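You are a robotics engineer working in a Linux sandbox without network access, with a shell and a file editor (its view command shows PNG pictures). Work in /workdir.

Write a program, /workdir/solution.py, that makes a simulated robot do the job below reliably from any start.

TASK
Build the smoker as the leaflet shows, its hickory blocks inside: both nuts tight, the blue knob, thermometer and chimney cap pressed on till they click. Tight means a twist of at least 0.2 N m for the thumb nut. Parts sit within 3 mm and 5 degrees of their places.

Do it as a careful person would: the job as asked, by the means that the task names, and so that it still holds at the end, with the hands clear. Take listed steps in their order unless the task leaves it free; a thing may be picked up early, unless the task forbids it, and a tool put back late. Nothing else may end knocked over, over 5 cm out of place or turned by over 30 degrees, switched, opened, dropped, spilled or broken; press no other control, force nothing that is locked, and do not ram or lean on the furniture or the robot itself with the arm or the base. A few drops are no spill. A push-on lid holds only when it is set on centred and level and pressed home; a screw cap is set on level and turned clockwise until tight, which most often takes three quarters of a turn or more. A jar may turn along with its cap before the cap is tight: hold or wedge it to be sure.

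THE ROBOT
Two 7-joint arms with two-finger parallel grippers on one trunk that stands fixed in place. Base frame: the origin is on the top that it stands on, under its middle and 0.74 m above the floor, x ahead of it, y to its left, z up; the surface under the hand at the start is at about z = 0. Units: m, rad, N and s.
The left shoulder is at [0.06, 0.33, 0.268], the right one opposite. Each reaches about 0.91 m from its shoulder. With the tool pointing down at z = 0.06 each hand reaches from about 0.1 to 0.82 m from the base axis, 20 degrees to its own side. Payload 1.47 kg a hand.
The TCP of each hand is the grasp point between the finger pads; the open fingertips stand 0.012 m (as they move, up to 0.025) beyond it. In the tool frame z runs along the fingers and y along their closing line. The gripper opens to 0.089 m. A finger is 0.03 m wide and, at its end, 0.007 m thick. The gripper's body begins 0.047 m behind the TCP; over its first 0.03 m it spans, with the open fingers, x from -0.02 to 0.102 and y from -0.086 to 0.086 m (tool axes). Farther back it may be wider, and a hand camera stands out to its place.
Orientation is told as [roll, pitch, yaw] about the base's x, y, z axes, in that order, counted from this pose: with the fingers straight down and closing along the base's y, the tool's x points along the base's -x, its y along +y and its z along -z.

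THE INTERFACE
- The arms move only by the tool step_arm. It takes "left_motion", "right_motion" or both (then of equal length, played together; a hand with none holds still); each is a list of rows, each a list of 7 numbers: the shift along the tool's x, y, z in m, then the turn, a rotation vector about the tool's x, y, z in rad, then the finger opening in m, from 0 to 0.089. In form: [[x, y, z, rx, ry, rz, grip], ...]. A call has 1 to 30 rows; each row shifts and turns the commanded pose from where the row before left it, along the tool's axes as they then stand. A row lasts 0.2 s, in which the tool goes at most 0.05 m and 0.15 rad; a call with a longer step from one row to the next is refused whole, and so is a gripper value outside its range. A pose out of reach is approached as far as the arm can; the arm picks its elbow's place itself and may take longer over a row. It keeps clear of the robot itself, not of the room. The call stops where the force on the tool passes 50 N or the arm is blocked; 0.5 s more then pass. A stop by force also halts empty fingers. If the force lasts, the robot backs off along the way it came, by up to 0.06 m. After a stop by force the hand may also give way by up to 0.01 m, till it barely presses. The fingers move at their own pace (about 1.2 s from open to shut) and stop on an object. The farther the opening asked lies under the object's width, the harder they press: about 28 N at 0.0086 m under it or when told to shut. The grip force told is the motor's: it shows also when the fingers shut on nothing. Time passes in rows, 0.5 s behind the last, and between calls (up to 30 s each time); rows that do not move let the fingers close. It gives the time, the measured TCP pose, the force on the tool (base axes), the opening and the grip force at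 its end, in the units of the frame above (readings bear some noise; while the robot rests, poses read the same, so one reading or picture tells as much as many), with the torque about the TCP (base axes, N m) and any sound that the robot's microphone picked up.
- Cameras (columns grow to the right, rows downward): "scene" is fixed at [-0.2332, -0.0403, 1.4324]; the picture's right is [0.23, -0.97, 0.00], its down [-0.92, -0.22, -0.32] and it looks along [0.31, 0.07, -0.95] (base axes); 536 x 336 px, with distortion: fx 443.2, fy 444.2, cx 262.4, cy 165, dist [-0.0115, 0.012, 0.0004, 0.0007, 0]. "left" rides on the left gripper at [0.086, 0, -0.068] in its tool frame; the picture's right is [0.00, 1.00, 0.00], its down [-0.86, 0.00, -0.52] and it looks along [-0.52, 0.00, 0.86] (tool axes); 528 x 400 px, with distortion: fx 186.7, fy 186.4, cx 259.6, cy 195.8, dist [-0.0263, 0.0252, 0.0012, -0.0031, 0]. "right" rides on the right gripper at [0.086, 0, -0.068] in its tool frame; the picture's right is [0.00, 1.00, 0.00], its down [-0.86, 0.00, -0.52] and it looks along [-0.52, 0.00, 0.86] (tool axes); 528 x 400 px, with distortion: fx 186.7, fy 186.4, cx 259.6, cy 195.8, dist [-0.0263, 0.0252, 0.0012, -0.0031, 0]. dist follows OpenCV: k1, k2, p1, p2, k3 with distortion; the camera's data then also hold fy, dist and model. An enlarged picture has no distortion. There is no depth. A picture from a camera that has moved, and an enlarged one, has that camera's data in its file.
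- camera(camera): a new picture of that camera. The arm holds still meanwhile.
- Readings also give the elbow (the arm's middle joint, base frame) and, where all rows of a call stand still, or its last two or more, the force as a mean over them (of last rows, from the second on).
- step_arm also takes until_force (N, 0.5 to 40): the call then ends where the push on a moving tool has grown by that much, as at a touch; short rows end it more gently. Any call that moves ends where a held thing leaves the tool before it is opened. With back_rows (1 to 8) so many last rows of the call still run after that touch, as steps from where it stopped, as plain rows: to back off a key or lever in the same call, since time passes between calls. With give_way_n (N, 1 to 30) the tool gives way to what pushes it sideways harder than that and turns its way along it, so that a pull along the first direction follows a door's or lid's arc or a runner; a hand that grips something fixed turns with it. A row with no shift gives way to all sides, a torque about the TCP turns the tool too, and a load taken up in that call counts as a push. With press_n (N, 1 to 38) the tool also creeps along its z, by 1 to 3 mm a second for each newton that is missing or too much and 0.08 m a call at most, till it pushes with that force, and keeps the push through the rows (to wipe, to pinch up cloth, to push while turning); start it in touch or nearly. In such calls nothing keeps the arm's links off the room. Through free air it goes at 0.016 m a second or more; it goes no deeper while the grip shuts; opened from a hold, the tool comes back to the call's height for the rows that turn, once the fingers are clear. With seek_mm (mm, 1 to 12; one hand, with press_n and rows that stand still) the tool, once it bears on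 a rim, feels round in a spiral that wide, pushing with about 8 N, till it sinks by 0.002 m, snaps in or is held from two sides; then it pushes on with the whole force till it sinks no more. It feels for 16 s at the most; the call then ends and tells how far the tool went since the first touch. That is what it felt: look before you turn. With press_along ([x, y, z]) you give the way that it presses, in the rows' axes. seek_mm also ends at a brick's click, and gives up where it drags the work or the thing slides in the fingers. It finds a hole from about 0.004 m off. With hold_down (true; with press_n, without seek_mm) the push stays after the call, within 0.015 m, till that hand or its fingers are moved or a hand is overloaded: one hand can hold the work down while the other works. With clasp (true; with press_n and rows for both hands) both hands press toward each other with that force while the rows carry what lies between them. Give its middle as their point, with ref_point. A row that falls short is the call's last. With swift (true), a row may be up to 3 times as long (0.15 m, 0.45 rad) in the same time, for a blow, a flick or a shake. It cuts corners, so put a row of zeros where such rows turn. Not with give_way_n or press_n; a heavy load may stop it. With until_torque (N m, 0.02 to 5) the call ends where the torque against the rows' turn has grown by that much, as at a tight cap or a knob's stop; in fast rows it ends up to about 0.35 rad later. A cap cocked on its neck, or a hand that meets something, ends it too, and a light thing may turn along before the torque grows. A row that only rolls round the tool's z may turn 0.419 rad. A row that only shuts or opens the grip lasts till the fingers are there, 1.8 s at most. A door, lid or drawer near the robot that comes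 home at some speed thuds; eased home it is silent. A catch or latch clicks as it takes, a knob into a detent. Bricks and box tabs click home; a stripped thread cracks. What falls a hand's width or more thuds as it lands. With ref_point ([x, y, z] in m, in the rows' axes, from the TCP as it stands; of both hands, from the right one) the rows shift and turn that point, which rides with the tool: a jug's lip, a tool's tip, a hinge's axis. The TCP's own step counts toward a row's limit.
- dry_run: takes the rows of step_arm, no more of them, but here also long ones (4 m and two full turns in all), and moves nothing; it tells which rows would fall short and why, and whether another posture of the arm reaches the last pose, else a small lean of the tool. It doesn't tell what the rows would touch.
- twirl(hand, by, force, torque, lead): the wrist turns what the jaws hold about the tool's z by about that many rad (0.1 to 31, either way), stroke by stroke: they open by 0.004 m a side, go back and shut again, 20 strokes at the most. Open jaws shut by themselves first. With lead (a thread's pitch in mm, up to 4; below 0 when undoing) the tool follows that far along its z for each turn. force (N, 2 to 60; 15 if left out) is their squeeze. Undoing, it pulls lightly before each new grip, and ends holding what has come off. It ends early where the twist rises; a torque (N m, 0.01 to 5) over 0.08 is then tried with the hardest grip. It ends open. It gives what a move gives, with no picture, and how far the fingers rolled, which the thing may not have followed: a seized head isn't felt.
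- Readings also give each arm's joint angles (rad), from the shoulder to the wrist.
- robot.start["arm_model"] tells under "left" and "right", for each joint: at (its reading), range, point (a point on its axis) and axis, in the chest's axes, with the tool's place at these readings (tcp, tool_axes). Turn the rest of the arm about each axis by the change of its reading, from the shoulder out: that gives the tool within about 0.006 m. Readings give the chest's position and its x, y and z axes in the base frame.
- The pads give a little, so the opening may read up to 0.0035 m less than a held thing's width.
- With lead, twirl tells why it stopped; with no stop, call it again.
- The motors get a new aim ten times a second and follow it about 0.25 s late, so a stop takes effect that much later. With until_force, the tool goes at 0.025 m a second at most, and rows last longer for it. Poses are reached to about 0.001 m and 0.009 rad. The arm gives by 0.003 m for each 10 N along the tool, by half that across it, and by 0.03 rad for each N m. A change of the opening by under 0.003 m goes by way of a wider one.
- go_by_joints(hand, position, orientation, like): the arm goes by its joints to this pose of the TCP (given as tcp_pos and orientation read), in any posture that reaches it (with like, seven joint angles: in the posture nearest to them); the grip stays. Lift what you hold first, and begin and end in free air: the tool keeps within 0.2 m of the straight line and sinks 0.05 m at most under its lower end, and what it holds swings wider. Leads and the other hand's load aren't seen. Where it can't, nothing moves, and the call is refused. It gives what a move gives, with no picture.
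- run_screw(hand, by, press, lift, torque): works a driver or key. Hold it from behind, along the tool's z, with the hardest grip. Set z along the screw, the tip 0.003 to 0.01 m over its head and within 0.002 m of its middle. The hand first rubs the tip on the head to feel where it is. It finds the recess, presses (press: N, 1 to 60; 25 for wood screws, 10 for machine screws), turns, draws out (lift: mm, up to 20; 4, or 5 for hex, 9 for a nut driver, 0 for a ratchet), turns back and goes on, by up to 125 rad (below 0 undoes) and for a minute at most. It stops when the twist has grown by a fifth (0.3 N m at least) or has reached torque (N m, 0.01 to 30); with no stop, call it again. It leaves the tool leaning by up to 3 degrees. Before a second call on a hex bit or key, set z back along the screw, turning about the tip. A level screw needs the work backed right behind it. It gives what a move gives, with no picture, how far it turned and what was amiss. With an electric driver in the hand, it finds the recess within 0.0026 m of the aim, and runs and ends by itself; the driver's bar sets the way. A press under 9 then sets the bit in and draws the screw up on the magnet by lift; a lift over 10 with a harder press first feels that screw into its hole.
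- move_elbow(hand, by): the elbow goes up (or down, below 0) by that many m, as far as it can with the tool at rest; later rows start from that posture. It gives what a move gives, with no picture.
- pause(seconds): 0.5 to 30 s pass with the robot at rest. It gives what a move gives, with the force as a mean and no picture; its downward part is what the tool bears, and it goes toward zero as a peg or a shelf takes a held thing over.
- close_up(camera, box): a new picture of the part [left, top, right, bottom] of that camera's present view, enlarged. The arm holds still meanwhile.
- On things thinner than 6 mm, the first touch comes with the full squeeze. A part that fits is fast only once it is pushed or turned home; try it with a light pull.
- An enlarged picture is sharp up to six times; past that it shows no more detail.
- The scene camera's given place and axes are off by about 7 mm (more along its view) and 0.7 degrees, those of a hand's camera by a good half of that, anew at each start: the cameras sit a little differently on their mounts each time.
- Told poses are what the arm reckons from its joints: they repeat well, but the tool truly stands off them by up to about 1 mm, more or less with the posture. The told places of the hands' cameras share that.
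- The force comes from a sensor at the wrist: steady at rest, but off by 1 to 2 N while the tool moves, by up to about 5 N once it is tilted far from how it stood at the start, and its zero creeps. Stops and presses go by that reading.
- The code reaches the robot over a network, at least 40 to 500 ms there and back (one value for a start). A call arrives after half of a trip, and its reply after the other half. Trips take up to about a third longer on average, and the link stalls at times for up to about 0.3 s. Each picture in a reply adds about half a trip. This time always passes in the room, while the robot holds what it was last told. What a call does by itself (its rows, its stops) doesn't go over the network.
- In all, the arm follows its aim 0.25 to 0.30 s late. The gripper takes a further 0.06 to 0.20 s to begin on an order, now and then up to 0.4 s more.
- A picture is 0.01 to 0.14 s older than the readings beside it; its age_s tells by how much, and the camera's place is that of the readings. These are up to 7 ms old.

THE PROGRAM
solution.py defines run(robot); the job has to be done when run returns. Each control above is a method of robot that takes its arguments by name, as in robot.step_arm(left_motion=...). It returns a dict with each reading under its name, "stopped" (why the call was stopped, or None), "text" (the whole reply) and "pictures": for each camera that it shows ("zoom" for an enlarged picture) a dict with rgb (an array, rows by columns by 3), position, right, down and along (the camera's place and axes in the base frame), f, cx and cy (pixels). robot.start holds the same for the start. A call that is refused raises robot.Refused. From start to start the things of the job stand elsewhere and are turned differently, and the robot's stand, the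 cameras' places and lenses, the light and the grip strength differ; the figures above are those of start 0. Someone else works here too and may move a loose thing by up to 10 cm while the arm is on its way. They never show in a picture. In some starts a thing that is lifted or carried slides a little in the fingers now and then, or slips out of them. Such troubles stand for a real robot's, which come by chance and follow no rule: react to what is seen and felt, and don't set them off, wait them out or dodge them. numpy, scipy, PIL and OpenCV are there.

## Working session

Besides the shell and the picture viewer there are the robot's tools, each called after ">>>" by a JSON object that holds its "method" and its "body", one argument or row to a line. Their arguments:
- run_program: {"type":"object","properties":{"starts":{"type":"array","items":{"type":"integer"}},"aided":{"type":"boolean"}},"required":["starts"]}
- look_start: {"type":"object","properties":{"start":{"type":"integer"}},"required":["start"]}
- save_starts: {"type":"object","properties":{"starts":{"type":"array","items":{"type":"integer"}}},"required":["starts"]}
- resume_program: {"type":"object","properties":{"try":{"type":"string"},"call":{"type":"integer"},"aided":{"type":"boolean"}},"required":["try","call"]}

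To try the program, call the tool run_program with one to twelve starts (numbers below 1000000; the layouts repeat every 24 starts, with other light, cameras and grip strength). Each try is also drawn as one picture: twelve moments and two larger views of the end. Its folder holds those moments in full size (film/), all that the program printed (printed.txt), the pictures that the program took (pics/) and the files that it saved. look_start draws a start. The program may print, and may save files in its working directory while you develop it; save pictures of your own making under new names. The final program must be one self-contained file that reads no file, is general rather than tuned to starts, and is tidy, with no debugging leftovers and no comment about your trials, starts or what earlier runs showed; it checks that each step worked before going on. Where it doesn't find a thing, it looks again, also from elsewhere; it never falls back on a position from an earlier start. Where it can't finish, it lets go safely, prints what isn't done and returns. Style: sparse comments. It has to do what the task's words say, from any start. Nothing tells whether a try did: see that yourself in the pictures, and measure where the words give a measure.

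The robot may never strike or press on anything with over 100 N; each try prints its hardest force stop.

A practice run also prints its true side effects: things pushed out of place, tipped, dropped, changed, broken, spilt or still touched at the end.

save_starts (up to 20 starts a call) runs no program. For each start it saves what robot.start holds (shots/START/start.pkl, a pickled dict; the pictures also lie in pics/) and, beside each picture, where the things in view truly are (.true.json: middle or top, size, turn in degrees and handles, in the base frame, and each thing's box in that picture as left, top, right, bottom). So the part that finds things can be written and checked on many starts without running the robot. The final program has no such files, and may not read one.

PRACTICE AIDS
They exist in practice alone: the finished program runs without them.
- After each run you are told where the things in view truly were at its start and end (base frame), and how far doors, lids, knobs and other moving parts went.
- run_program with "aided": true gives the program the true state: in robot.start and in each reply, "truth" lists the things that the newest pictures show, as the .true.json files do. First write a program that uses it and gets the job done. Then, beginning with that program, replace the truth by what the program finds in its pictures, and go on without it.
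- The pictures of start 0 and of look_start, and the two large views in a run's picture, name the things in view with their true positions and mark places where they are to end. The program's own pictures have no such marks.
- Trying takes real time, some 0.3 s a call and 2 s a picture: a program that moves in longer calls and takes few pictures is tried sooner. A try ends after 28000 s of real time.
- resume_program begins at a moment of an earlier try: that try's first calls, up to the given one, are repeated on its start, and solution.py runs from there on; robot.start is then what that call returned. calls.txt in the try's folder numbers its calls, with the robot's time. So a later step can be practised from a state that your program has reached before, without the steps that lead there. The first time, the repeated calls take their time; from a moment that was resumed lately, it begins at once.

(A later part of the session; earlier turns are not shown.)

```bash
cd /workdir && sed -n 1,290p src/h_job.py
```

```text
# ---------------------------------------------------------------- the job

# Camera stations: x, y towards the arm's own side, and the lean that turns the view forward.
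NEAR_STATIONS = [(0.5, 0.08, 0.26), (0.22, 0.08, 0), (0.38, 0.04, 0), (0.38, 0.24, 0), (0.5, 0.27, 0.26),
                 (0.5, 0.45, 0.26), (0.36, 0.45, 0)]
FAR_STATIONS = [(0.18, 0.62, 0), (0.36, 0.7, 0), (0.48, 0.8, 0.26), (0.5, 0.63, 0.26)]
TABLE_BOUNDS = np.array([[-0.07, -0.9], [0.7, 0.9]])
KIT_SPREAD = 0.55
FREE_SPREAD = 0.85
TALLEST = 0.08
TIGHT = 0.3
PITCH = 1.25


class Job:
    def __init__(self, robot):
        self.robot = robot
        self.arms = [Arm(robot, "right"), Arm(robot, "left")]
        self.table = Table(self.arms)

    def able_arms(self):
        return [arm for arm in self.arms if arm.calibrated] or self.arms

    # ---- moving about

    def way_up(self, arm, T, level, points):
        """The pose at this level that the tool reaches from T: straight up, or backward if that has more room."""
        def hindrance(top):
            swept = np.vstack([apply(T + (top - T) * share, points) for share in np.linspace(0.2, 1, 5)])
            return (arm.chain.solve(top) is None) - self.table.gaps(swept, arm.load, 0.03).min()

        rise = max(level - T[2, 3], 0)
        return min([raised(T, rise), backed(T, rise / max(-T[2, 2], 0.4))], key=hindrance)

    def route(self, arm, goal):
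        """The lowest way over everything: poses to go through by the joints, and the postures on the way."""
        chain, points = arm.chain, arm.bulk()[::3]
        best, lowest = (np.inf, None, None), max(min(arm.aim[2, 3], goal[2, 3]), TALLEST + points[:, 2].max())
        for level in np.arange(min(lowest, 0.38), 0.39, 0.025):
            a, b = (self.way_up(arm, T, level, points) for T in (arm.aim, goal))
            poses = [a, chain.eased(a), chain.eased(b), b]
            postures = [chain.solve(T) for T in poses]
            if level <= arm.aim[2, 3] or (postures[0] is None and best[1] is None):
                postures[0] = arm.q
            for chosen in ((0, 3), (0, 1, 3), (0, 2, 3), (0, 1, 2, 3)):
                stops = [postures[k] for k in chosen]
                if any(q is None for q in stops):
                    continue
                path = np.vstack([np.linspace(p, q, 3 + int(norm(q - p) / 0.2)) for p, q in zip(stops, stops[1:])])
                swept = np.vstack([np.vstack([apply(chain.forward(q)[0], points), chain.underside(q)]) for q in path])
                room = np.minimum(self.table.gaps(swept, arm.load, 0.03), 0.03 + self.table.over_hills(swept) / 2)
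                crowding = ((1 - room.reshape(len(path), -1).min(1) / 0.03) ** 3).sum()
                if crowding + level + 0.07 * len(chosen) < best[0]:
                    best = crowding + level + 0.07 * len(chosen), [poses[k] for k in chosen], path
                    worst = room.min() / 0.03, self.table.gaps(swept, arm.load, 0.03).min() / 0.03  #D
                if crowding < 0.07:
                    break
            if best[0] < level + 0.165:
                break
        if best[1] is None:
            raise Trouble("a pose is out of reach")
        if worst[0] < 0.4: log("route room", *worst, best[0], len(best[1]))  #D
        return best[1:]

    def make_way(self, idle, bones):
        def room(q):
            return norm(idle.chain.bones(q)[:, None] - bones).min()

        if room(idle.q) > 0.22:
            return
        limit = max([0.5] + [idle.outward * thing.T[1, 3] + FREE_SPREAD for thing in self.table.smoker[:1]])
        rests = []
        for bearing in np.radians([0, 18, 36, 54, 72, 90]):
            for radius in (0.4, 0.35, 0.48):
                T = pose(*idle.chain.shoulder[:2], 0.32, idle.outward * bearing) @ pose(radius, yaw=PI) @ DOWN
                camera = apply(T, MOUNT[:3, 3])
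                if camera[0] < 0.56 and idle.outward * camera[1] < limit:
                    rests.append((min(room(idle.chain.solve(T)), 0.27) - 0.01 * bearing, T))
        for gain, T in sorted(rests, key=lambda rest: -rest[0])[:3]:
            log("make way", idle.side, room(idle.q), gain, T[:3, 3])  #D
            if gain <= room(idle.q) or self.reaches(idle, T, ask=False):
                return

    def travel(self, arm, goal, ask=True):
        arm.setbacks.append(goal)
        poses, path = self.route(arm, goal)
        if poses[0][2, 3] > arm.aim[2, 3] + MM:
            self.went(arm, arm.glide(poses[0]) or arm.stopped == SHORT and arm.T[2, 3] > poses[0][2, 3] - 0.02)
        if ask:
            self.make_way(self.arms[arm is self.arms[0]], np.vstack([arm.chain.bones(q) for q in path[1:]]))
        for T in poses[1:]:
            self.went(arm, arm.hop(T))
        if goal[2, 3] < arm.aim[2, 3] - MM:
            self.went(arm, arm.glide(goal))
        arm.setbacks.pop()

    def reaches(self, arm, goal, ask=True):
        try:
            self.travel(arm, goal, ask)
        except Trouble:
            log("not reached", arm.side, goal[:3, 3], arm.stopped)  #D
            return False
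        return True

    def went(self, arm, arrived=True):
        if arm.load and not arm.holds():
            raise Trouble(f"the {arm.load.kind.name} slipped out of the fingers")
        if not arrived:
            raise Trouble(f"the {arm.side} arm was stopped: {arm.stopped}")

    def over(self, arm, goal):
        """The tool's pose with the load over its goal, and both clear of everything."""
        T, points = raised(goal @ inv(arm.hold), 0.025), arm.bulk()
        for _ in range(30):
            if self.table.gaps(apply(T, points), arm.load, 0.02).min() >= 0.02:
                break
            T = raised(T, 5 * MM)
        return T

    # ---- finding the parts

    def glance(self, arm, stations, height=0.38):
        views = []
        for x, y, lean in stations:
            T = pose(x, y * arm.outward, height, PI) @ twist([0, 0, 0, 0, lean, 0]) @ DOWN @ pose(*-MOUNT[:3, 3])
            if self.reaches(arm, T):
                views.append(arm.view([108, 0, 412, 230], self.table.fixtures))
        return views

    def by_the_kit(self, arm, stations):
        middle = [thing.T[1, 3] for thing in self.table.smoker[:1]]
        return [s for s in stations if any(abs(s[1] * arm.outward - y) < KIT_SPREAD for y in middle)]

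    def search(self, views, kinds, bounds=TABLE_BOUNDS):
        chart = Chart(views, *bounds)
        sightings = [sighting for kind in kinds for sighting in chart.sightings(kind)]
        self.table.map_out(views)
        self.table.enter(sightings)
        self.table.map_out([])
        log_search(self, sightings)  #D

    def calibrate(self, arm, survey):
        """Finds how the arm's camera truly sits, from pictures of a large part taken all round."""
        shoulder = arm.chain.shoulder[:2]
        for thing in sorted(self.table.smoker + self.table.loose, key=lambda thing: (
                abs(norm(thing.T[:2, 3] - shoulder) - 0.4) + 0.1 * (thing.kind is not FIREBOX))):
            bearing = np.arctan2(*(thing.T[:2, 3] - shoulder)[::-1])
            views, points = [], apply(thing.T, thing.shape.points)
            for turn, aside, z in ((-2.3, 0.06, 0.22), (-0.8, -0.03, 0.13), (0.8, 0.06, 0.22), (2.3, -0.03, 0.13)):
                if self.reaches(arm, pose(*thing.T[:2, 3], z, bearing + turn + PI) @ pose(0, aside) @ DOWN):
                    views.append(arm.view_of(points, self.table.fixtures, 15 * MM))
            if len(views) < 3:
                continue
            distant = [view for view in survey if view.shows(points).mean() > 0.8]
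            correction, T, borne = max(
                (calibrate(thing.shape, T, views + distant, inv(MOUNT) @ pose(z=z * MM) @ MOUNT)
                 for T in both_ways(thing.kind, thing.T) for z in range(-12, 13, 4)),
                key=lambda trial: trial[2][:len(views)].sum())
            log("calibration", arm.side, thing.kind.name, untwist(correction) / MM, untwist(T) / MM, borne[:len(views)])  #D
            if borne[:len(views)].mean() > 0.52 and borne[:len(views)].min() > 0.42:
                arm.correct_camera(correction)
                thing.T = arm.shift @ T
                for view in survey:
                    view.T = arm.shift @ view.T @ correction
                return

    def explore(self):
        views = {}
        for arm in self.arms:
            views[arm] = self.glance(arm, NEAR_STATIONS)
            arm.wood = wood_tone(views[arm])
            for view in views[arm]:
                view.wood = arm.wood
        self.search(sum(views.values(), []), [FIREBOX, BODY, LID, DRIP_PAN, WOOD_PAN])
        for arm in self.arms:
            views[arm] += self.glance(arm, self.by_the_kit(arm, FAR_STATIONS))
            self.calibrate(arm, views[arm])
        self.table.loose, self.table.smoker = [], []
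        self.search(sum(views.values(), []), KIT)
        log_explored(self, sum(views.values(), []))  #D
        for aside in (0.06, -0.05):
            if self.table.missing():
                self.search_anew(aside)
        if not self.table.smoker:
            raise Trouble("no firebox was found")

    def search_anew(self, aside, fallen=None):
        views = []
        for arm in self.arms:
            stations = [(x - aside / 2, y - abs(aside), lean) for x, y, lean in NEAR_STATIONS] + FAR_STATIONS
            views += self.glance(arm, self.by_the_kit(arm, stations) or stations[:3], 0.35)
        log_views(views)  #D
        self.search(views, [kind for kind in KIT if kind is not fallen])
        if fallen:
            self.search_fallen(fallen, views, TABLE_BOUNDS)

    def views_around(self, T):
        """Pictures of the table around a place, first by the arm that is better placed."""
        x, y = T[:2, 3]
        for arm in sorted(self.arms, key=lambda arm: abs(norm(T[:2, 3] - arm.chain.shoulder[:2]) - 0.3)):
            stations = [(min(x + dx, 0.5), (y + dy) * arm.outward, 0.26 * (x + dx > 0.5))
                        for dx, dy in ((0.14, -0.07), (0.04, 0), (0.14, 0.07))]
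            views = self.glance(arm, self.by_the_kit(arm, stations), 0.35)
            log_views(views)  #D
            yield views

    def search_near(self, thing, fell):
        """Looks for a loose part around the place where it was last."""
        kinds = {other.kind for other in [thing, *self.table.loose] if apart(other.T, thing.T) < 0.25}
        bounds = thing.T[:2, 3] + [[-0.25], [0.25]]
        for views in self.views_around(thing.T):
            self.search(views, [kind for kind in KIT if kind in kinds and not (fell and kind is thing.kind)], bounds)
            if thing.kind not in self.table.missing() or self.search_fallen(thing.kind, views, bounds):
                return

    def search_fallen(self, kind, views, bounds):
        guesses = self.table.fallen(kind, views, *bounds)
        for _ in range(3):
            near = [guess for guess in guesses if norm(guess.middle() - guesses[0].middle()) < 0.025]
            if near and self.look_closely(near[0], [guess.T for guess in near[:8]]):
                self.table.loose.append(near[0])
                return True
            guesses = [guess for guess in guesses if guess not in near]
        return False

    def look_closely(self, thing, guesses):
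        """Tries these poses of a part against pictures from three sides; tells whether one of them holds."""
        kind, shape, thing.T, views = thing.kind, thing.shape, guesses[0], []
        arm, stations = viewpoints(self.table, self.able_arms(), thing)
        points, blinds = apply(thing.T, shape.points), self.table.fixtures + self.table.solids(thing)
        for _ in range(5):
            if stations and len(views) < 3 and self.reaches(arm, stations[0]):
                views.append(arm.view_of(points, blinds, 15 * MM))
            stations = [T for T in stations if apart(T @ MOUNT, stations[0] @ MOUNT) > 0.11]
        about = pose(*thing.middle())
        guesses = guesses + [about @ pose(yaw=PI) @ inv(about) @ T for T in guesses if abs(T[2, 2]) < 0.5]
        fits = [settle(shape, slide(shape, T, views, 7 * MM, 0.2), views, ASKEW, blurs=blurs)
                for T in guesses for blurs in (BLURS, (4, 2, *BLURS))]
        T = max(fits, key=lambda T: evidence(shape, T, views) * (1 if tilt_of(T) < 0.6 else 0.9))
        on_table = abs(T[2, 3]) + tilt_of(T) * kind.radius < 3 * MM
        log_close(thing, fits, T, views)  #D
        thing.T = levelled(T, 0) if on_table else T
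        return support(shape, T, views) - 0.3 * off_hue(kind, T, views) > 0.45

    def search_smoker(self):
        """Looks for the whole smoker around the place where it was last."""
        top = [part for part in self.table.smoker if part.kind in (FIREBOX, BODY, LID)][-1]
        whole = self.table.whole(top)
        for views in self.views_around(top.T):
            found = Chart(views, top.T[:2, 3] - 0.25, top.T[:2, 3] + 0.25, top.T[2, 3]).candidates(top.kind, 4)
            found = [T @ pose(yaw=PI * (T[:2, 0] @ top.T[:2, 0] < 0)) for _, T in found]
            found = [settle(whole, slide(whole, T, views, 5 * MM, 0.03), views, LYING) for T in found]
            T = max(found, key=lambda T: support(whole, T, views))
            log("smoker search", untwist(inv(top.T) @ T) / MM, support(whole, T, views), support(top.shape, T, views))  #D
            if support(top.shape, T, views) > 0.42:
                return self.table.move_smoker(T @ inv(top.T))

    def measure(self, arm, thing, reach):
        """The part's pose in a new picture, and how well the picture bears it out."""
        shape, others = thing.shape, self.table.solids(thing)
        views = [arm.view_of(apply(thing.T, shape.points), self.table.fixtures + others, reach + 4 * MM)]
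        T = settle(shape, slide(shape, thing.T, views, reach, 0.05), views, LYING, blurs=BLURS)
        log_fit("measure", thing, T, views)  #D
        return T, support(shape, T, views), views

    def measure_smoker(self, arm, base, earlier=()):
        """Finds the smoker as a whole, and then this part of it, in a new picture and in earlier ones that agree."""
        firebox = self.table.smoker[0]
        whole = self.table.whole(firebox)
        blinds = self.table.fixtures + [(thing.shape, thing.T) for thing in self.table.loose]
        view = arm.view_of(apply(base.T, base.shape.points), blinds, max(0.085 - base.kind.radius, 0.01))
        fits = []
        for views, reach in (([*earlier, view], 0), ([view], 25 * MM)):
            T = slide(whole, firebox.T, views, reach, 0.15) if reach else firebox.T
            move = settle(whole, slide(whole, T, views, 8 * MM, 0.05), views, LYING, blurs=(1, 0.5)) @ inv(firebox.T)
            others = [(part.shape, move @ part.T) for part in self.table.smoker if part is not base]
            T = slide(base.shape, move @ base.T, views, 3.5 * MM, 0.015, others)
            T = settle(base.shape, T, views, LYING, others, (0.5, 0.25, 0.15))
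            fits.append((support(base.shape, T, [view], others) - 2 * reach, T, move))
            if fits[0][0] > 0.55:
                break
        borne, T, move = max(fits, key=lambda fit: fit[0])
        log_fit("smoker", base, T, views, borne, untwist(T)[[0, 1, 5]] / MM)  #D
        if borne < 0.4:
            raise SmokerMoved("the smoker is not where it was")
        self.table.move_smoker(move)
        base.T = T
        return view
```

```bash
cd /workdir && sed -n 291,550p src/h_job.py
```

```text
    def inspect(self, carry, base):
        """Looks at the smoker with the empty hand, for a large part will hide much of it."""
        arm, tool = carry.arm, at_height(carry.target @ carry.tool, base.T[2, 3] + base.shape.top() + 0.11)
        centred = pose(*base.T[:2, 3], tool[2, 3], yaw_of(tool @ DOWN)) @ pose(0.025) @ DOWN
        self.travel(arm, tool if arm.chain.solve(raised(centred, 0.02)) is None else centred)
        arm.fingers(WIDEST)
        return self.measure_smoker(arm, base)

    def measure_load(self, arm):
        """Finds how the part sits in the fingers, and later whether it has slid or swung in them."""
        thing, shape, T = arm.load, arm.load.shape, arm.load_pose()
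        thing.T, points = T, apply(T, shape.points)
        views = [arm.view_of(np.vstack([points, points - [0, 0, 8 * MM]]), self.table.solids(thing))]
        if sum(len(traces.points) for traces in trace(views, shape, T, MM)) < 20:
            return
        if arm.evidence is None:
            across = np.vstack([np.c_[MM * arm.T[:3, :2].T, np.zeros((2, 3))], LYING[2] / 2])
            T = fit = settle(shape, T, views, across, blurs=BLURS)
            arm.evidence = evidence(shape, T, views)
        else:
            fit = slipped(thing, arm.T @ pose(z=0.012), views)
            slid, still = evidence(shape, fit, views), evidence(shape, T, views)
            if norm(apply(fit, shape.points) - points).max() > 2.2 * MM and slid > max(still / 0.6, 0.4 * arm.evidence):
                log("SLID", untwist(inv(T) @ fit) / MM, arm.evidence, still, slid)  #D
                T = fit
        log_fit("load", thing, fit, views, "y", (inv(arm.T) @ T)[1, 3] / MM)  #D
        if support(shape, fit, views) < (0.33 if thing.kind.large else 0.5):
            raise Trouble(f"the {thing.kind.name} does not sit right in the fingers")
        thing.T, arm.hold = T, inv(arm.T) @ T

    # ---- handling the parts

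    def pick(self, carry, thing):
        arm, thing.T = carry.arm, carry.source
        self.travel(arm, backed(thing.T @ carry.tool, 0.07))
        arm.setbacks.append(arm.aim)
        arm.fingers(carry.widen(self.table, thing, thing.T))
        T, borne, views = self.measure(arm, thing, 8 * MM)
        turned = (inv(T) @ right_way_round(thing.kind, T, views))[0, 0] < 0
        if turned or borne - 0.1 * min(off_colour(thing.kind, T, views), 3) < 0.42:
            raise Trouble(f"the {thing.kind.name} is not where it was")
        thing.T = carry.source = T
        self.went(arm, arm.glide(backed(T @ carry.tool, 0.045)))
        self.went(arm, arm.glide(T @ carry.tool, until_force=8))
        arm.fingers(0)
        log("gripped", arm.width / MM, arm.force)  #D
        if not arm.holds():
            raise Trouble(f"the fingers missed the {thing.kind.name}")
        arm.load, arm.hold, arm.evidence = thing, inv(arm.T) @ T, None
        self.measure_load(arm)
        arm.setbacks.pop()
        self.went(arm, arm.glide(raised(arm.aim, 0.03), pace=0.015))
        drop_hook(self, arm)  #D

    def hover(self, arm, goal):
        """Brings the load over its goal so that the camera sees both."""
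        back = 0.04 * (arm.load.kind is LID)
        self.travel(arm, self.over(arm, goal) @ pose(-1.5 * back, 0, -back))
        self.measure_load(arm)

    def lower(self, arm, goal, force=5, beyond=5 * MM, pace=2.5 * MM):
        """Lowers the load till it bears; gives its height over the goal."""
        arm.glide(raised(goal @ inv(arm.hold), -beyond), pace, until_force=force)
        log("touch", force, untwist(inv(goal) @ arm.load_pose()) / MM, arm.force, said(arm))  #D
        self.went(arm)
        return arm.load_pose()[2, 3] - goal[2, 3]

    def insert(self, arm, goal, step):
        """Lowers the load into its seat, feeling for the way in if it bears on a rim; tells whether it is in."""
        seat, last = goal, np.inf
        for _ in range(3):
            if self.lower(arm, goal) > step.caught or step.kind.large:
                self.measure_load(arm)
            T = arm.load_pose()
            if "snap" in arm.heard or step.holds(T, seat):
                return True
            if T[2, 3] > last - 1.5 * MM or tilt_of(T) * step.kind.radius > 5 * MM or apart(T, goal) > 2.5 * MM:
                break
            last = T[2, 3]
            if step.kind.large:
                arm.jiggle()
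            else:
                arm.seek()
            log("seek", untwist(inv(goal) @ arm.load_pose()) / MM, arm.force, said(arm))  #D
            self.went(arm)
            goal = at_height(arm.aim @ arm.hold, goal[2, 3])
        return False

    def click(self, arm, goal):
        for force in (8, 16, 26):
            if "snap" not in arm.heard:
                self.lower(arm, at_height(arm.aim @ arm.hold, goal[2, 3]), force, (3 + force / 3) * MM, 5 * MM)
        arm.glide(at_height(arm.aim, (goal @ inv(arm.hold))[2, 3]))
        return "snap" in arm.heard

    def tighten(self, arm):
        """Runs the nut down its stud and tells whether it is tight; one that jams or spins is turned off again."""
        centred = levelled(arm.load_pose(), arm.load_pose()[2, 3]) @ arm.carry.tool @ pose(0, -arm.hold[1, 3])
        if norm(untwist(inv(centred) @ arm.T) * [1, 1, 0.5, 0.04, 0.04, 0]) > 1.5 * MM:
            log("recentre", untwist(inv(centred) @ arm.T) / MM)  #D
            arm.fingers(arm.carry.opening)
            arm.glide(centred)
        for rounds in range(1, 6):
            arm.twirl(15, torque=TIGHT, lead=PITCH)
            log("twirl", arm.T[:3, 3] / MM, arm.force, said(arm))  #D
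            if "torque asked for" in arm.text:
                break
        if 1 < rounds < 5:
            return True
        for _ in range(min(rounds, 3)):
            arm.twirl(-15, lead=-PITCH)
        arm.fingers(0)
        self.went(arm)
        return False

    def fasten(self, arm, goal, step):
        if step.fastening == "click":
            return self.click(arm, goal)
        return step.fastening != "thread" or self.tighten(arm)

    def release(self, arm):
        thing, arm.load = arm.load, None
        thing.T = arm.load_pose()
        arm.fingers(arm.carry.widen(self.table, thing, thing.T))
        arm.glide(raised(arm.aim, 0.07))

    def fit(self, carry, thing, base, step):
        """Takes the part, seats it, and makes it fast or looks whether it lies right."""
        arm, place = carry.arm, inv(base.T) @ carry.target
        earlier = [self.inspect(carry, base)] if thing.kind.large else []
        self.pick(carry, thing)
        arm.setbacks.append(carry.target @ carry.tool)
        for attempt in range(3):
            self.hover(arm, base.T @ place)
            self.measure_smoker(arm, base, earlier if attempt < 2 else [])
            if attempt == 0: base.T = base.T @ pose(*OPT.get('off', (0, 0)))  #D
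            goal, arm.heard = base.T @ place, ""
            above = self.over(arm, goal)
            if norm(untwist(inv(above) @ goal @ carry.tool)[3:]) > 0.35:
                break
            self.went(arm, arm.glide(above))
            drop_hook(self, arm, True)  #D
            if self.insert(arm, goal, step) and self.fasten(arm, goal, step):
                self.release(arm)
                if step.fastening:
                    return
                thing.T = levelled(thing.T, goal[2, 3])
                T, borne, _ = self.measure(arm, thing, 3 * MM)
                if borne > 0.5 and apart(T, thing.T) < 3.5 * MM:
                    return
                raise Trouble(f"the {thing.kind.name} may not lie right")
            self.went(arm, arm.glide(at_height(arm.aim, above[2, 3]), pace=0.01))
        raise Trouble(f"the {thing.kind.name} does not go into its place")

    def relay(self, carry, thing):
        arm, goal = carry.arm, carry.target
        self.pick(carry, thing)
        self.hover(arm, goal)
        self.went(arm, arm.glide(self.over(arm, goal)))
        self.lower(arm, goal)
        self.release(arm)
        thing.T = goal

    def unload(self, arm):
        """Frees the hand; what it still holds goes back to where it was taken."""
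        if arm.load and arm.holds():
            tool = arm.carry.source @ arm.carry.tool
            if apart(tool, arm.aim) > 3 * MM and not self.reaches(arm, raised(tool, 0.06)):
                tool = at_height(arm.aim, tool[2, 3])
            if arm.holds():
                arm.glide(tool, until_force=5)
        if arm.load:
            arm.load.T, arm.load = arm.load_pose(), None
        arm.fingers(max(arm.carry.opening, min(arm.width + 5 * MM, WIDEST)))
        if self.table.gaps(apply(arm.T, arm.bulk())).min() < 0.02:
            arm.glide(backed(arm.aim, 0.05))

    def recover(self, thing, seat, step, fell):
        """Finds a part again; tells whether it lies in its seat and needs no more."""
        self.table.loose.remove(thing)
        last = thing.T
        if fell and apart(last, seat) < 0.03:
            if self.look_closely(thing, [levelled(last, seat[2, 3] + rise * MM) for rise in (0, 6, 12, 20)]):
                self.table.loose.append(thing)
                return step.holds(thing.T, seat) and not step.fastening
        self.search_near(Thing(thing.kind, last), fell)
        return False

    def next_part(self, kind, base):
        for aside in (0.03, -0.05, 0.06):
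            if not any(thing.kind is kind for thing in self.table.loose):
                self.search_anew(aside, kind)
        things = [thing for thing in self.table.loose if thing.kind is kind]
        if not things:
            raise Trouble(f"no {kind.name} was found")
        return min(things, key=lambda thing: apart(thing.T, base.T) - thing.tipped())

    def attempt(self, thing, base, step):
        """Moves the part on, to its seat if that can be done; tells whether it is fitted."""
        carry, direct = plan(self.table, self.able_arms(), thing, base.T @ step.seat, step.fastening == "thread")
        log_plan(self, thing, carry, direct)  #D
        arm, fell = carry.arm, thing.tipped()
        arm.carry, arm.hold = carry, None
        try:
            if direct:
                self.fit(carry, thing, base, step)
                return True
            self.relay(carry, thing)
            if not fell:
                return False
        except Trouble as trouble:
            print(trouble)
            log("TROUBLE", trouble, said(arm), arm.T[:3, 3] / MM)  #D
            fell = fell or arm.hold is not None or len(arm.setbacks) > 1
            self.unload(arm)
            if isinstance(trouble, SmokerMoved):
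                self.search_smoker()
        return self.recover(thing, base.T @ step.seat, step, fell)

    def mount(self, step):
        base = next(thing for thing in self.table.smoker if thing.kind is step.base)
        for arm in self.arms:
            arm.setbacks.clear()
        for _ in range(12):
            thing = self.next_part(step.kind, base)
            if self.attempt(thing, base, step):
                thing.T = base.T @ step.seat
                self.table.loose.remove(thing)
                self.table.smoker.append(thing)
                return
        raise Trouble(f"the {step.kind.name} could not be fitted")

    def withdraw(self):
        for arm in self.arms:
            if arm.load:
                self.unload(arm)
            if arm.aim[2, 3] < 0.3:
                arm.glide(at_height(arm.aim, 0.3))


def run(robot):
    job = Job(robot)
    job = start_hook(job)  #D
    try:
        job.explore()
        for step in STEPS[len(job.table.smoker) - 1:]:
            step_hook(job)  #D
            job.mount(step)
        print("The smoker is built.")
        log("BUILT")  #D
    except (Trouble, robot.Refused) as trouble:
        left = STEPS[max(len(job.table.smoker) - 1, 0):]
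        print(f"Stopped: {trouble}. Not fitted: {', '.join(step.kind.name for step in left)}.")
        log("GAVE UP", trouble)  #D
    job.withdraw()
```

```bash
cd /workdir && cat src/e_find.py src/f_arm.py
```

```text
# ---------------------------------------------------------------- searching the table

LYING = level_moves(3 * MM, 0.1)
ASKEW = np.diag([3 * MM, 3 * MM, 2 * MM, 0.05, 0.05, 0.1])
BLURS = (1, 0.5, 0.25, 0.15)


class Chart:
    """A grid of 1 mm cells over a part of the table (rows along x), onto which pictures are laid."""

    def __init__(self, views, low, high, floor=0.0):
        self.views, self.low, self.floor = views, np.array(low), floor
        self.size = (np.ceil((np.array(high) - low) / MM / 6) * 6).astype(int)
        self.maps = {}

    def laid(self, view, z):
        """The view's tones on the plane at this height, the cells they cover, and how much each counts."""
        coarse = self.low + (np.moveaxis(np.indices(self.size // 6), 0, -1) * 6 + 2.5) * MM
        points = np.dstack([coarse, np.full(coarse.shape[:2], z)]).reshape(-1, 3)
        weight = view.shows(points) * ((view.T[2, 3] - z) / norm(points - view.T[:3, 3])) ** 4
        weight = cv2.erode(weight.reshape(coarse.shape[:2]).astype(np.float32), np.ones((3, 3)))
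        column, row, wide, tall = 6 * np.array(cv2.boundingRect(np.uint8(weight > 0)))
        if not wide:
            return None
        K = np.array([[view.f[0], 0, view.centre[0]], [0, view.f[1], view.centre[1]], [0, 0, 1]])
        plane = np.array([[0, MM, self.low[0] + row * MM], [MM, 0, self.low[1] + column * MM], [0, 0, z], [0, 0, 1]])
        soft = cv2.GaussianBlur(view.tone, (0, 0), max(0.01, 0.4 * (view.f[0] * MM / abs(view.T[2, 3] - z) - 1)))
        tones = cv2.warpPerspective(soft, K @ inv(view.T)[:3] @ plane, (int(wide), int(tall)),
                                    flags=cv2.INTER_LINEAR | cv2.WARP_INVERSE_MAP, borderMode=cv2.BORDER_REPLICATE)
        cells = np.s_[row:row + tall, column:column + wide]
        return tones, cells, cv2.resize(weight, None, fx=6, fy=6)[cells]

    def edges(self, z):
        """Edge strength and (doubled) direction at this height, as complex numbers."""
        if z not in self.maps:
            total, count = np.zeros(self.size, np.complex64), np.full(self.size, 0.02, np.float32)
            for tones, cells, weight in filter(None, (self.laid(view, z) for view in self.views)):
                gx, gy = (cv2.Scharr(tones, -1, *order, scale=1 / 32) for order in ((0, 1), (1, 0)))
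                ones = np.ones((1, 3), np.float32)
                double = cv2.transform(gx * gx - gy * gy, ones) + 2j * cv2.transform(gx * gy, ones)
                total[cells] += weight * double / (abs(double) + 0.025 ** 2)
                count[cells] += weight
            self.maps[z] = total / count
        return self.maps[z]

    def candidates(self, kind, number, rest=UPRIGHT):
        """The poses at which the kind's outline fits best."""
        cell = 3 if kind.radius > 0.09 else 2 if kind.radius > 0.04 else 1
        points, tangents = kind.outline(rest)
        radius, bearings = norm(points[:, :2]).max(), np.arctan2(tangents[:, 1], tangents[:, 0])
        edges = self.edges(round(self.floor + points[:, 2].mean(), 3))
        edges = edges.reshape(len(edges) // cell, cell, -1, cell).mean((1, 3))
        size = [fft.next_fast_len(n + int(radius / MM / cell)) for n in edges.shape]
        spectrum = ndimage.fourier_gaussian(fft.fft2(edges, size), 0.5)
        sweep = 2 * PI if abs(rest[2, 2]) < 0.99 else min(kind.period, PI)
        best, turns = np.full(edges.shape, -1, np.float32), np.zeros(edges.shape)
        for yaw in np.linspace(0, sweep, 1 + int(sweep * radius / MM / cell / 1.5), endpoint=False):
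            spots = np.rint(-apply(pose(yaw=yaw), points)[:, :2] / MM / cell).astype(int)
            stencil = np.zeros(size, np.complex64)
            np.add.at(stencil, tuple(spots.T), -np.exp(-2j * (bearings + yaw)) / len(points))
            score = fft.ifft2(fft.fft2(stencil) * spectrum).real[:len(edges), :edges.shape[1]]
            turns[score > best] = yaw
            best = np.maximum(best, score)
        peaks = np.argwhere(best == ndimage.maximum_filter(best, 9))
        peaks = peaks[np.argsort(-best[tuple(peaks.T)])[:number]]
        places = self.low + ((peaks + 0.5) * cell - 0.5) * MM
        return [(best[i, j], pose(*place, self.floor, turns[i, j]) @ rest) for (i, j), place in zip(peaks, places)]

    def sightings(self, kind, rest=UPRIGHT):
        """Things of this kind that may be there, each with a score."""
        found = []
        for score, T in self.candidates(kind, 40 if kind in (BLOCK, BAR) else 10, rest):
            views = [view for view in self.views if view.shows(apply(T, kind.face)).mean() > 0.6]
            views = sorted(views, key=lambda view: apart(view.T, T))[:4]
            if views and (doubt := off_colour(kind, T, views)) < 0.6:
                T = right_way_round(kind, T, views)
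                found.append((score + support(kind.shape, T, views) - doubt, Thing(kind, T)))
        return found


class Thing:
    def __init__(self, kind, T):
        self.kind, self.shape, self.T = kind, kind.shape, T

    def middle(self):
        return apply(self.T, self.kind.middle)

    def tipped(self):
        return tilt_of(self.T) > 0.6

    def covers(self, other):
        points = apply(inv(self.T) @ other.T, 0.85 * other.shape.points)
        return (self.shape.heights(points[:, :2]) > 0).any()

    def meets(self, other):
        near = apart(self.T, other.T) < self.kind.radius + other.kind.radius
        return near and (self.covers(other) or other.covers(self))


def both_ways(kind, T):
    return [T, T @ pose(yaw=PI)] if kind.period > PI else [T]


def right_way_round(kind, T, views):
    fits = [settle(kind.shape, turned, views, LYING, blurs=(1.2, 0.6)) for turned in both_ways(kind, T)]
    return max(fits, key=lambda fit: support(kind.shape, fit, views, blur=0.7 * MM))


def slipped(thing, pads, views):
    """The best fit among the poses that a part can take by sliding down and swinging between the pads."""
    def play(T, down, aside, swing):
        axis = pads[:3, 1]
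        return [[0, 0, down, 0, 0, 0], [aside * axis[1], -aside * axis[0], 0, 0, 0, 0],
                swing * np.r_[np.cross(axis, (T - pads)[:3, 3]), axis]]

    shape, fits = thing.shape, [thing.T]
    for drop in np.arange(0.004, min(shape.top(), 0.04), 0.014):
        for swing in (0, -0.4, 0.4):
            T = raised(pads @ twist([0, 0, 0, 0, swing, 0]) @ inv(pads) @ thing.T, -drop)
            T = scan(shape, T, views, play(T, 10 * MM, 2.5 * MM, 0.22))
            fits.append(scan(shape, T, views, play(T, 3 * MM, MM, 0.06)))
    fits = [settle(shape, T, views, play(T, MM, 0.1 * MM, 0.03)) for T in fits]
    return max(fits, key=lambda T: evidence(shape, T, views) * (1 - 0.4 * norm(untwist(inv(thing.T) @ T)[3:])))


def wood_tone(views):
    tones = np.vstack([view.tone[::8, ::8].reshape(-1, 3) for view in views])
    wood = np.median(tones[tones[:, 2] >= np.median(tones[:, 2])], 0)
    for _ in range(5):
        wood = np.median(tones[np.argsort(norm((tones - wood)[:, 1:]))[:len(tones) // 3]], 0)
    return wood


def off_hue(kind, T, views):
    core = apply(T, (kind.face if kind.large else kind.middle + 0.5 * (kind.shape.points - kind.middle)))
    hues = [view.tones(view.project(core[seen])[0][None])[0] - view.wood
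            for view in views if (seen := view.shows(core)).any()]
    if not hues:
        return np.inf
    return 0.1 * (norm((np.median(np.vstack(hues), 0) - kind.colour)[1:]) / (0.08 + 0.2 * norm(kind.colour[1:]))) ** 2


def off_colour(kind, T, views):
    """How unlike this kind of part the colours at that place are; on the bare table, also those around it."""
    if tilt_of(T) > 0.1 or T[2, 3] > 1.5 * MM:
        return off_hue(kind, T, views)
    turn, radius = np.arange(48) * 2.4, kind.radius + np.linspace(8, 30, 48) * MM
    around = np.c_[radius * np.cos(turn), radius * np.sin(turn), 0 * turn]
    colours = []
    for view in views:
        spots = [points[view.shows(points, [(kind.shape, T)])] for points in (apply(T, kind.face), apply(T, around))]
        if len(spots[0]) > 1 and len(spots[1]) > 4:
            face, ground = (view.tones(view.project(points)[0][None])[0] - view.wood for points in spots)
            ground = np.median(ground[np.argsort(norm(ground[:, 1:]))[:len(ground) // 2]], 0)
            colours.append(np.r_[np.median(face, 0) - ground - kind.colour, ground[1:]])
    hue = 0.08 + 0.2 * norm(kind.colour[1:])
    weight = 0.04 if kind.large else 0.1
    return weight * norm(np.median(colours, 0) / [0.25, hue, hue, 0.12, 0.12]) ** 2 if colours else np.inf


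# ---------------------------------------------------------------- the arms

MOUNT = twist([0.0865, 0, -0.068, -0.4255, -0.4255, 1.5285])
PILLAR = Shape().barrel(128, 0, 12).barrel(96, 0, 320).solid(70, 60, 0, 45, x=-75)
SHORT = "it fell short"
MAST = (Shape().barrel(120, 0, 1500), pose(x=-0.075))


def tip_depth(width):
    return np.sqrt(0.055 ** 2 - (width / 2 - 0.008) ** 2) - 0.0294


@lru_cache(maxsize=None)
def gripper(width_mm):
    """The gripper's shape in the tool frame, and points on it."""
    s, tip, half = Shape(), tip_depth(width_mm * MM) / MM, width_mm / 2
    for side in (-1, 1):
        for across, thick, start, end in ((31, 7.5, 0, 40), (16, 14, 8, 40), (30, 20, 40, 55), (30, 36, 50, 65),
                                          (30, 53, 60, 85)):
            s.solid(across, thick, tip - end, tip - start, y=side * (half + thick / 2))
    s.solid(50, 104, -100, -47, x=5).solid(76, 104, -190, -100).solid(25, 34, -122, -82, x=-45)
    camera = Shape().solid(38, 32, -100, -62, x=91).solid(35, 32, -125, -90, x=55)
    return s, np.vstack([s.skin(), camera.skin()])


class Chain:
    """An arm's kinematics."""

    def __init__(self, model, chest):
        self.rest, self.limits = np.array(model["at"]), np.array(model["range"]).T
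        self.points = apply(chest, model["point"])
        axes = np.array(model["axis"]) @ chest[:3, :3].T
        self.axes = axes / norm(axes)[:, None]
        self.tool = chest @ twist([*model["tcp"], *Rotation.from_matrix(np.transpose(model["tool_axes"])).as_rotvec()])
        self.shoulder = self.points[0]

    def forward(self, q):
        """The tool's pose, and the points and axes of the joints."""
        T, points, axes = np.eye(4), [], []
        for point, axis, angle in zip(self.points, self.axes, q - self.rest):
            points.append(apply(T, point))
            axes.append(T[:3, :3] @ axis)
            turn = twist([0, 0, 0, *(axis * angle)])
            turn[:3, 3] = point - turn[:3, :3] @ point
            T = T @ turn
        return T @ self.tool, np.array(points), np.array(axes)

    def solve(self, T):
        """The posture that reaches this pose with the elbow straight up, or None."""
        wrist = apply(T, [0, 0, -0.25]) - self.shoulder
        bearing, sense = np.arctan2(wrist[1], wrist[0]), self.axes[0, 2]
        if norm(wrist) > 0.74:
            return None
        q = np.array([sense * bearing, 0, 0, 2, 0, 1.2, wrap(sense * (bearing - yaw_of(T)))])
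        for _ in range(25):
            now, points, axes = self.forward(q)
            error = np.r_[T[:3, 3] - now[:3, 3], cv2.Rodrigues(T[:3, :3] @ now[:3, :3].T)[0].ravel()]
            if norm(error) < 2e-4:
                q[6] = wrap(q[6])
                return q if self.room(q) > 0.03 else None
            J = np.delete(np.c_[np.cross(axes, now[:3, 3] - points), axes].T, 2, 1)
            step = np.linalg.solve(J.T @ J + 1e-5 * np.eye(6), J.T @ error)
            q += np.insert(step, 2, 0) / max(1, 2 * abs(step).max())
        return None

    def eased(self, T):
        """The pose moved to where the hand has room to turn: at half reach, and not far round to the side."""
        bearing = np.arctan2(*(T[:2, 3] - self.shoulder[:2])[::-1])
        easy = np.clip(bearing, -1.0, 1.0)
        return pose(*self.shoulder[:2], 0, easy) @ pose(0.36, yaw=-bearing) @ pose(*-T[:2, 3]) @ T

    def room(self, q):
        """How far (rad) the posture is from the joints' limits and from the stretched arm."""
        return min((q - self.limits[0]).min(), (self.limits[1] - q).min(), (q[3] - 0.55) / 2)

    def bones(self, q):
        """Points along the arm, from near the elbow to the fingers and the camera."""
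        T, points, _ = self.forward(q)
        stops = [(points[1] + points[3]) / 2, points[3], points[5], points[6], T[:3, 3], apply(T, MOUNT[:3, 3])]
        return np.vstack([np.linspace(a, b, 5) for a, b in zip(stops, stops[1:])])

    def underside(self, q):
        """Points under and ahead of the forearm and the wrist."""
        bones = self.bones(q)[7:15]
        return np.vstack([bones + [0, 0, -0.06], bones + [0.05, 0, -0.035]])


class Arm:
    def __init__(self, robot, side):
        self.robot, self.side, self.outward = robot, side, 1 if side == "left" else -1
        chest = pose(*robot.start["chest position"])
        chest[:3, :3] = np.transpose(robot.start["chest axes"])
        self.chain = Chain(robot.start["arm_model"][side], chest)
        self.lens = robot.start["pictures"][side]
        self.heard = ""
        self.read(robot.start)
        self.aim, self.opening = self.T, WIDEST
        self.shift, self.correction, self.mount, self.wood = np.eye(4), np.eye(4), MOUNT, None
        self.sittings, self.setbacks = [], []
        self.calibrated = False
        self.load = self.carry = self.hold = self.evidence = None

    def read(self, reply):
        self.T = pose(*reply[self.side + "_tcp_pos"])
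        self.T[:3, :3] = Rotation.from_euler("xyz", reply[self.side + "_orientation"]).as_matrix() @ DOWN[:3, :3]
        self.q = np.array(reply[self.side + "_joint angles"])
        self.width = reply[self.side + "_grip_width"]
        self.force = np.array(reply[self.side + "_contact_force"])
        self.stopped, self.text = reply["stopped"], reply["text"]
        self.heard += " ".join(line for line in self.text.splitlines() if line.startswith("heard"))

    def holds(self):
        width = self.carry.grip.width
        return max(width - 3.7 * MM, 1.2 * MM) < self.width < width + 2.5 * MM

    def load_pose(self):
        return self.T @ self.hold

    def bulk(self):
        """Points on the gripper and its load, in the tool frame."""
        points = gripper(round(self.width / MM))[1]
        return np.vstack([points, apply(self.hold, self.load.shape.skin())]) if self.load else points

    def rows(self, moves, **options):
        rows = [[*map(float, move), float(self.opening)] for move in moves]
        self.read(self.robot.step_arm(**{self.side + "_motion": rows}, **options))

    def glide(self, T, pace=0.025, **options):
        """Goes straight to a pose; tells whether it got there."""
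        whole = untwist(inv(self.aim) @ T)
        n = min(int(max(norm(whole[:3]) / pace, norm(whole[3:]) / 0.1)) + 1, 30)
        self.rows([np.r_[whole[:3] @ twist(whole * k / n)[:3, :3], whole[3:]] / n for k in range(n)], **options)
        if not self.stopped and norm(self.T[:3, 3] - T[:3, 3]) > 5 * MM + 0.5 * MM * options.get("until_force", 0):
            self.stopped = SHORT
        if self.stopped:
            gone = apply(inv(self.aim), self.T[:3, 3]) @ whole[:3] / (whole[:3] @ whole[:3] + 1e-12)
            T = self.aim @ twist(whole * gone) if "until_force" in options else self.T
        self.aim = T
        return not self.stopped

    def hop(self, T, may_split=True):
        """Goes to a pose by the joints; tells whether it got there."""
        posture = self.chain.solve(T)
        if posture is None:
            raise Trouble("a pose is out of reach")
        angles = Rotation.from_matrix((T @ DOWN)[:3, :3]).as_euler("xyz")
        try:
            self.read(self.robot.go_by_joints(hand=self.side, position=T[:3, 3].tolist(), orientation=angles.tolist(),
                                              like=posture.tolist()))
        except self.robot.Refused as refusal:
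            log_refusal(self, T, refusal)  #D
            if not may_split:
                raise Trouble(f"the {self.side} arm found no way") from refusal
            halfway = self.chain.forward((self.q + posture) / 2)[0]
            return self.hop(at_height(halfway, max(halfway[2, 3], T[2, 3]) + 0.04), False) and self.hop(T, False)
        self.aim = self.T if self.stopped else T
        return not self.stopped

    def seek(self):
        self.rows(np.zeros((5, 6)), press_n=8, seek_mm=3, press_along=(-self.T[2, :3]).tolist())
        self.aim = self.T

    def jiggle(self):
        """Circles outward and back with a light push downward."""
        turn = np.linspace(0, 8 * PI, 29)
        radius = 2.5 * MM * np.sin(turn / 8)
        path = np.c_[radius * np.cos(turn), radius * np.sin(turn), 0 * turn] @ self.aim[:3, :3]
        self.rows(np.diff(np.c_[path, 0 * path], axis=0), press_n=3, press_along=(-self.T[2, :3]).tolist())
        self.aim = self.T

    def twirl(self, by, **options):
        self.read(self.robot.twirl(hand=self.side, by=by, **options))
        self.aim = self.T

    def fingers(self, opening):
        self.opening = opening
        self.rows(np.zeros((2, 6)))

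    def correct_camera(self, correction):
        """Takes on a correction of the camera's pose, and ties that pose to the tool's readings."""
        levers = np.vstack([np.c_[-np.eye(2), tool[:2, :3]] for tool, _ in self.sittings])
        offsets = np.concatenate([(camera - tool @ MOUNT)[:2, 3] for tool, camera in self.sittings])
        self.shift = pose(*np.linalg.lstsq(levers[:, :4], offsets, rcond=None)[0][:2])
        told = np.mean([untwist(inv(tool) @ self.shift @ camera) for tool, camera in self.sittings], 0)
        self.correction, self.mount, self.calibrated = correction, twist(told) @ correction, True

    def view(self, box, blinds):
        picture = self.robot.close_up(camera=self.side, box=[int(edge) for edge in box])["pictures"]["zoom"]
        axes = Rotation.from_matrix(np.c_[picture["right"], picture["down"], picture["along"]])
        T = self.shift @ twist([*picture["position"], *axes.as_rotvec()]) @ self.correction
        if self.calibrated:
            self.T = T @ inv(self.mount)
        else:
            self.sittings.append((self.T, T))
        return View(picture, T, [(gripper(round(self.width / MM))[0], self.T), *blinds], self.wood)

    def view_of(self, points, blinds, margin=8 * MM):
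        """An enlarged picture of these points."""
        lens, size = self.lens, np.array(self.lens["rgb"].shape[1::-1])
        seen = apply(inv(self.T @ self.mount), points)
        depth = np.maximum(seen[:, 2:], 0.02)
        uv, rim = seen[:, :2] / depth * lens["f"] + [lens["cx"], lens["cy"]], margin * lens["f"] / depth
        low, high = np.clip((uv - rim).min(0), 0, size), np.clip((uv + rim).max(0), 0, size)
        half = size / 2 * max(((high - low) / size).max(), 0.17)
        middle = np.clip((low + high) / 2, half, size - half)
        return self.view([*(middle - half), *(middle + half)], blinds)
```

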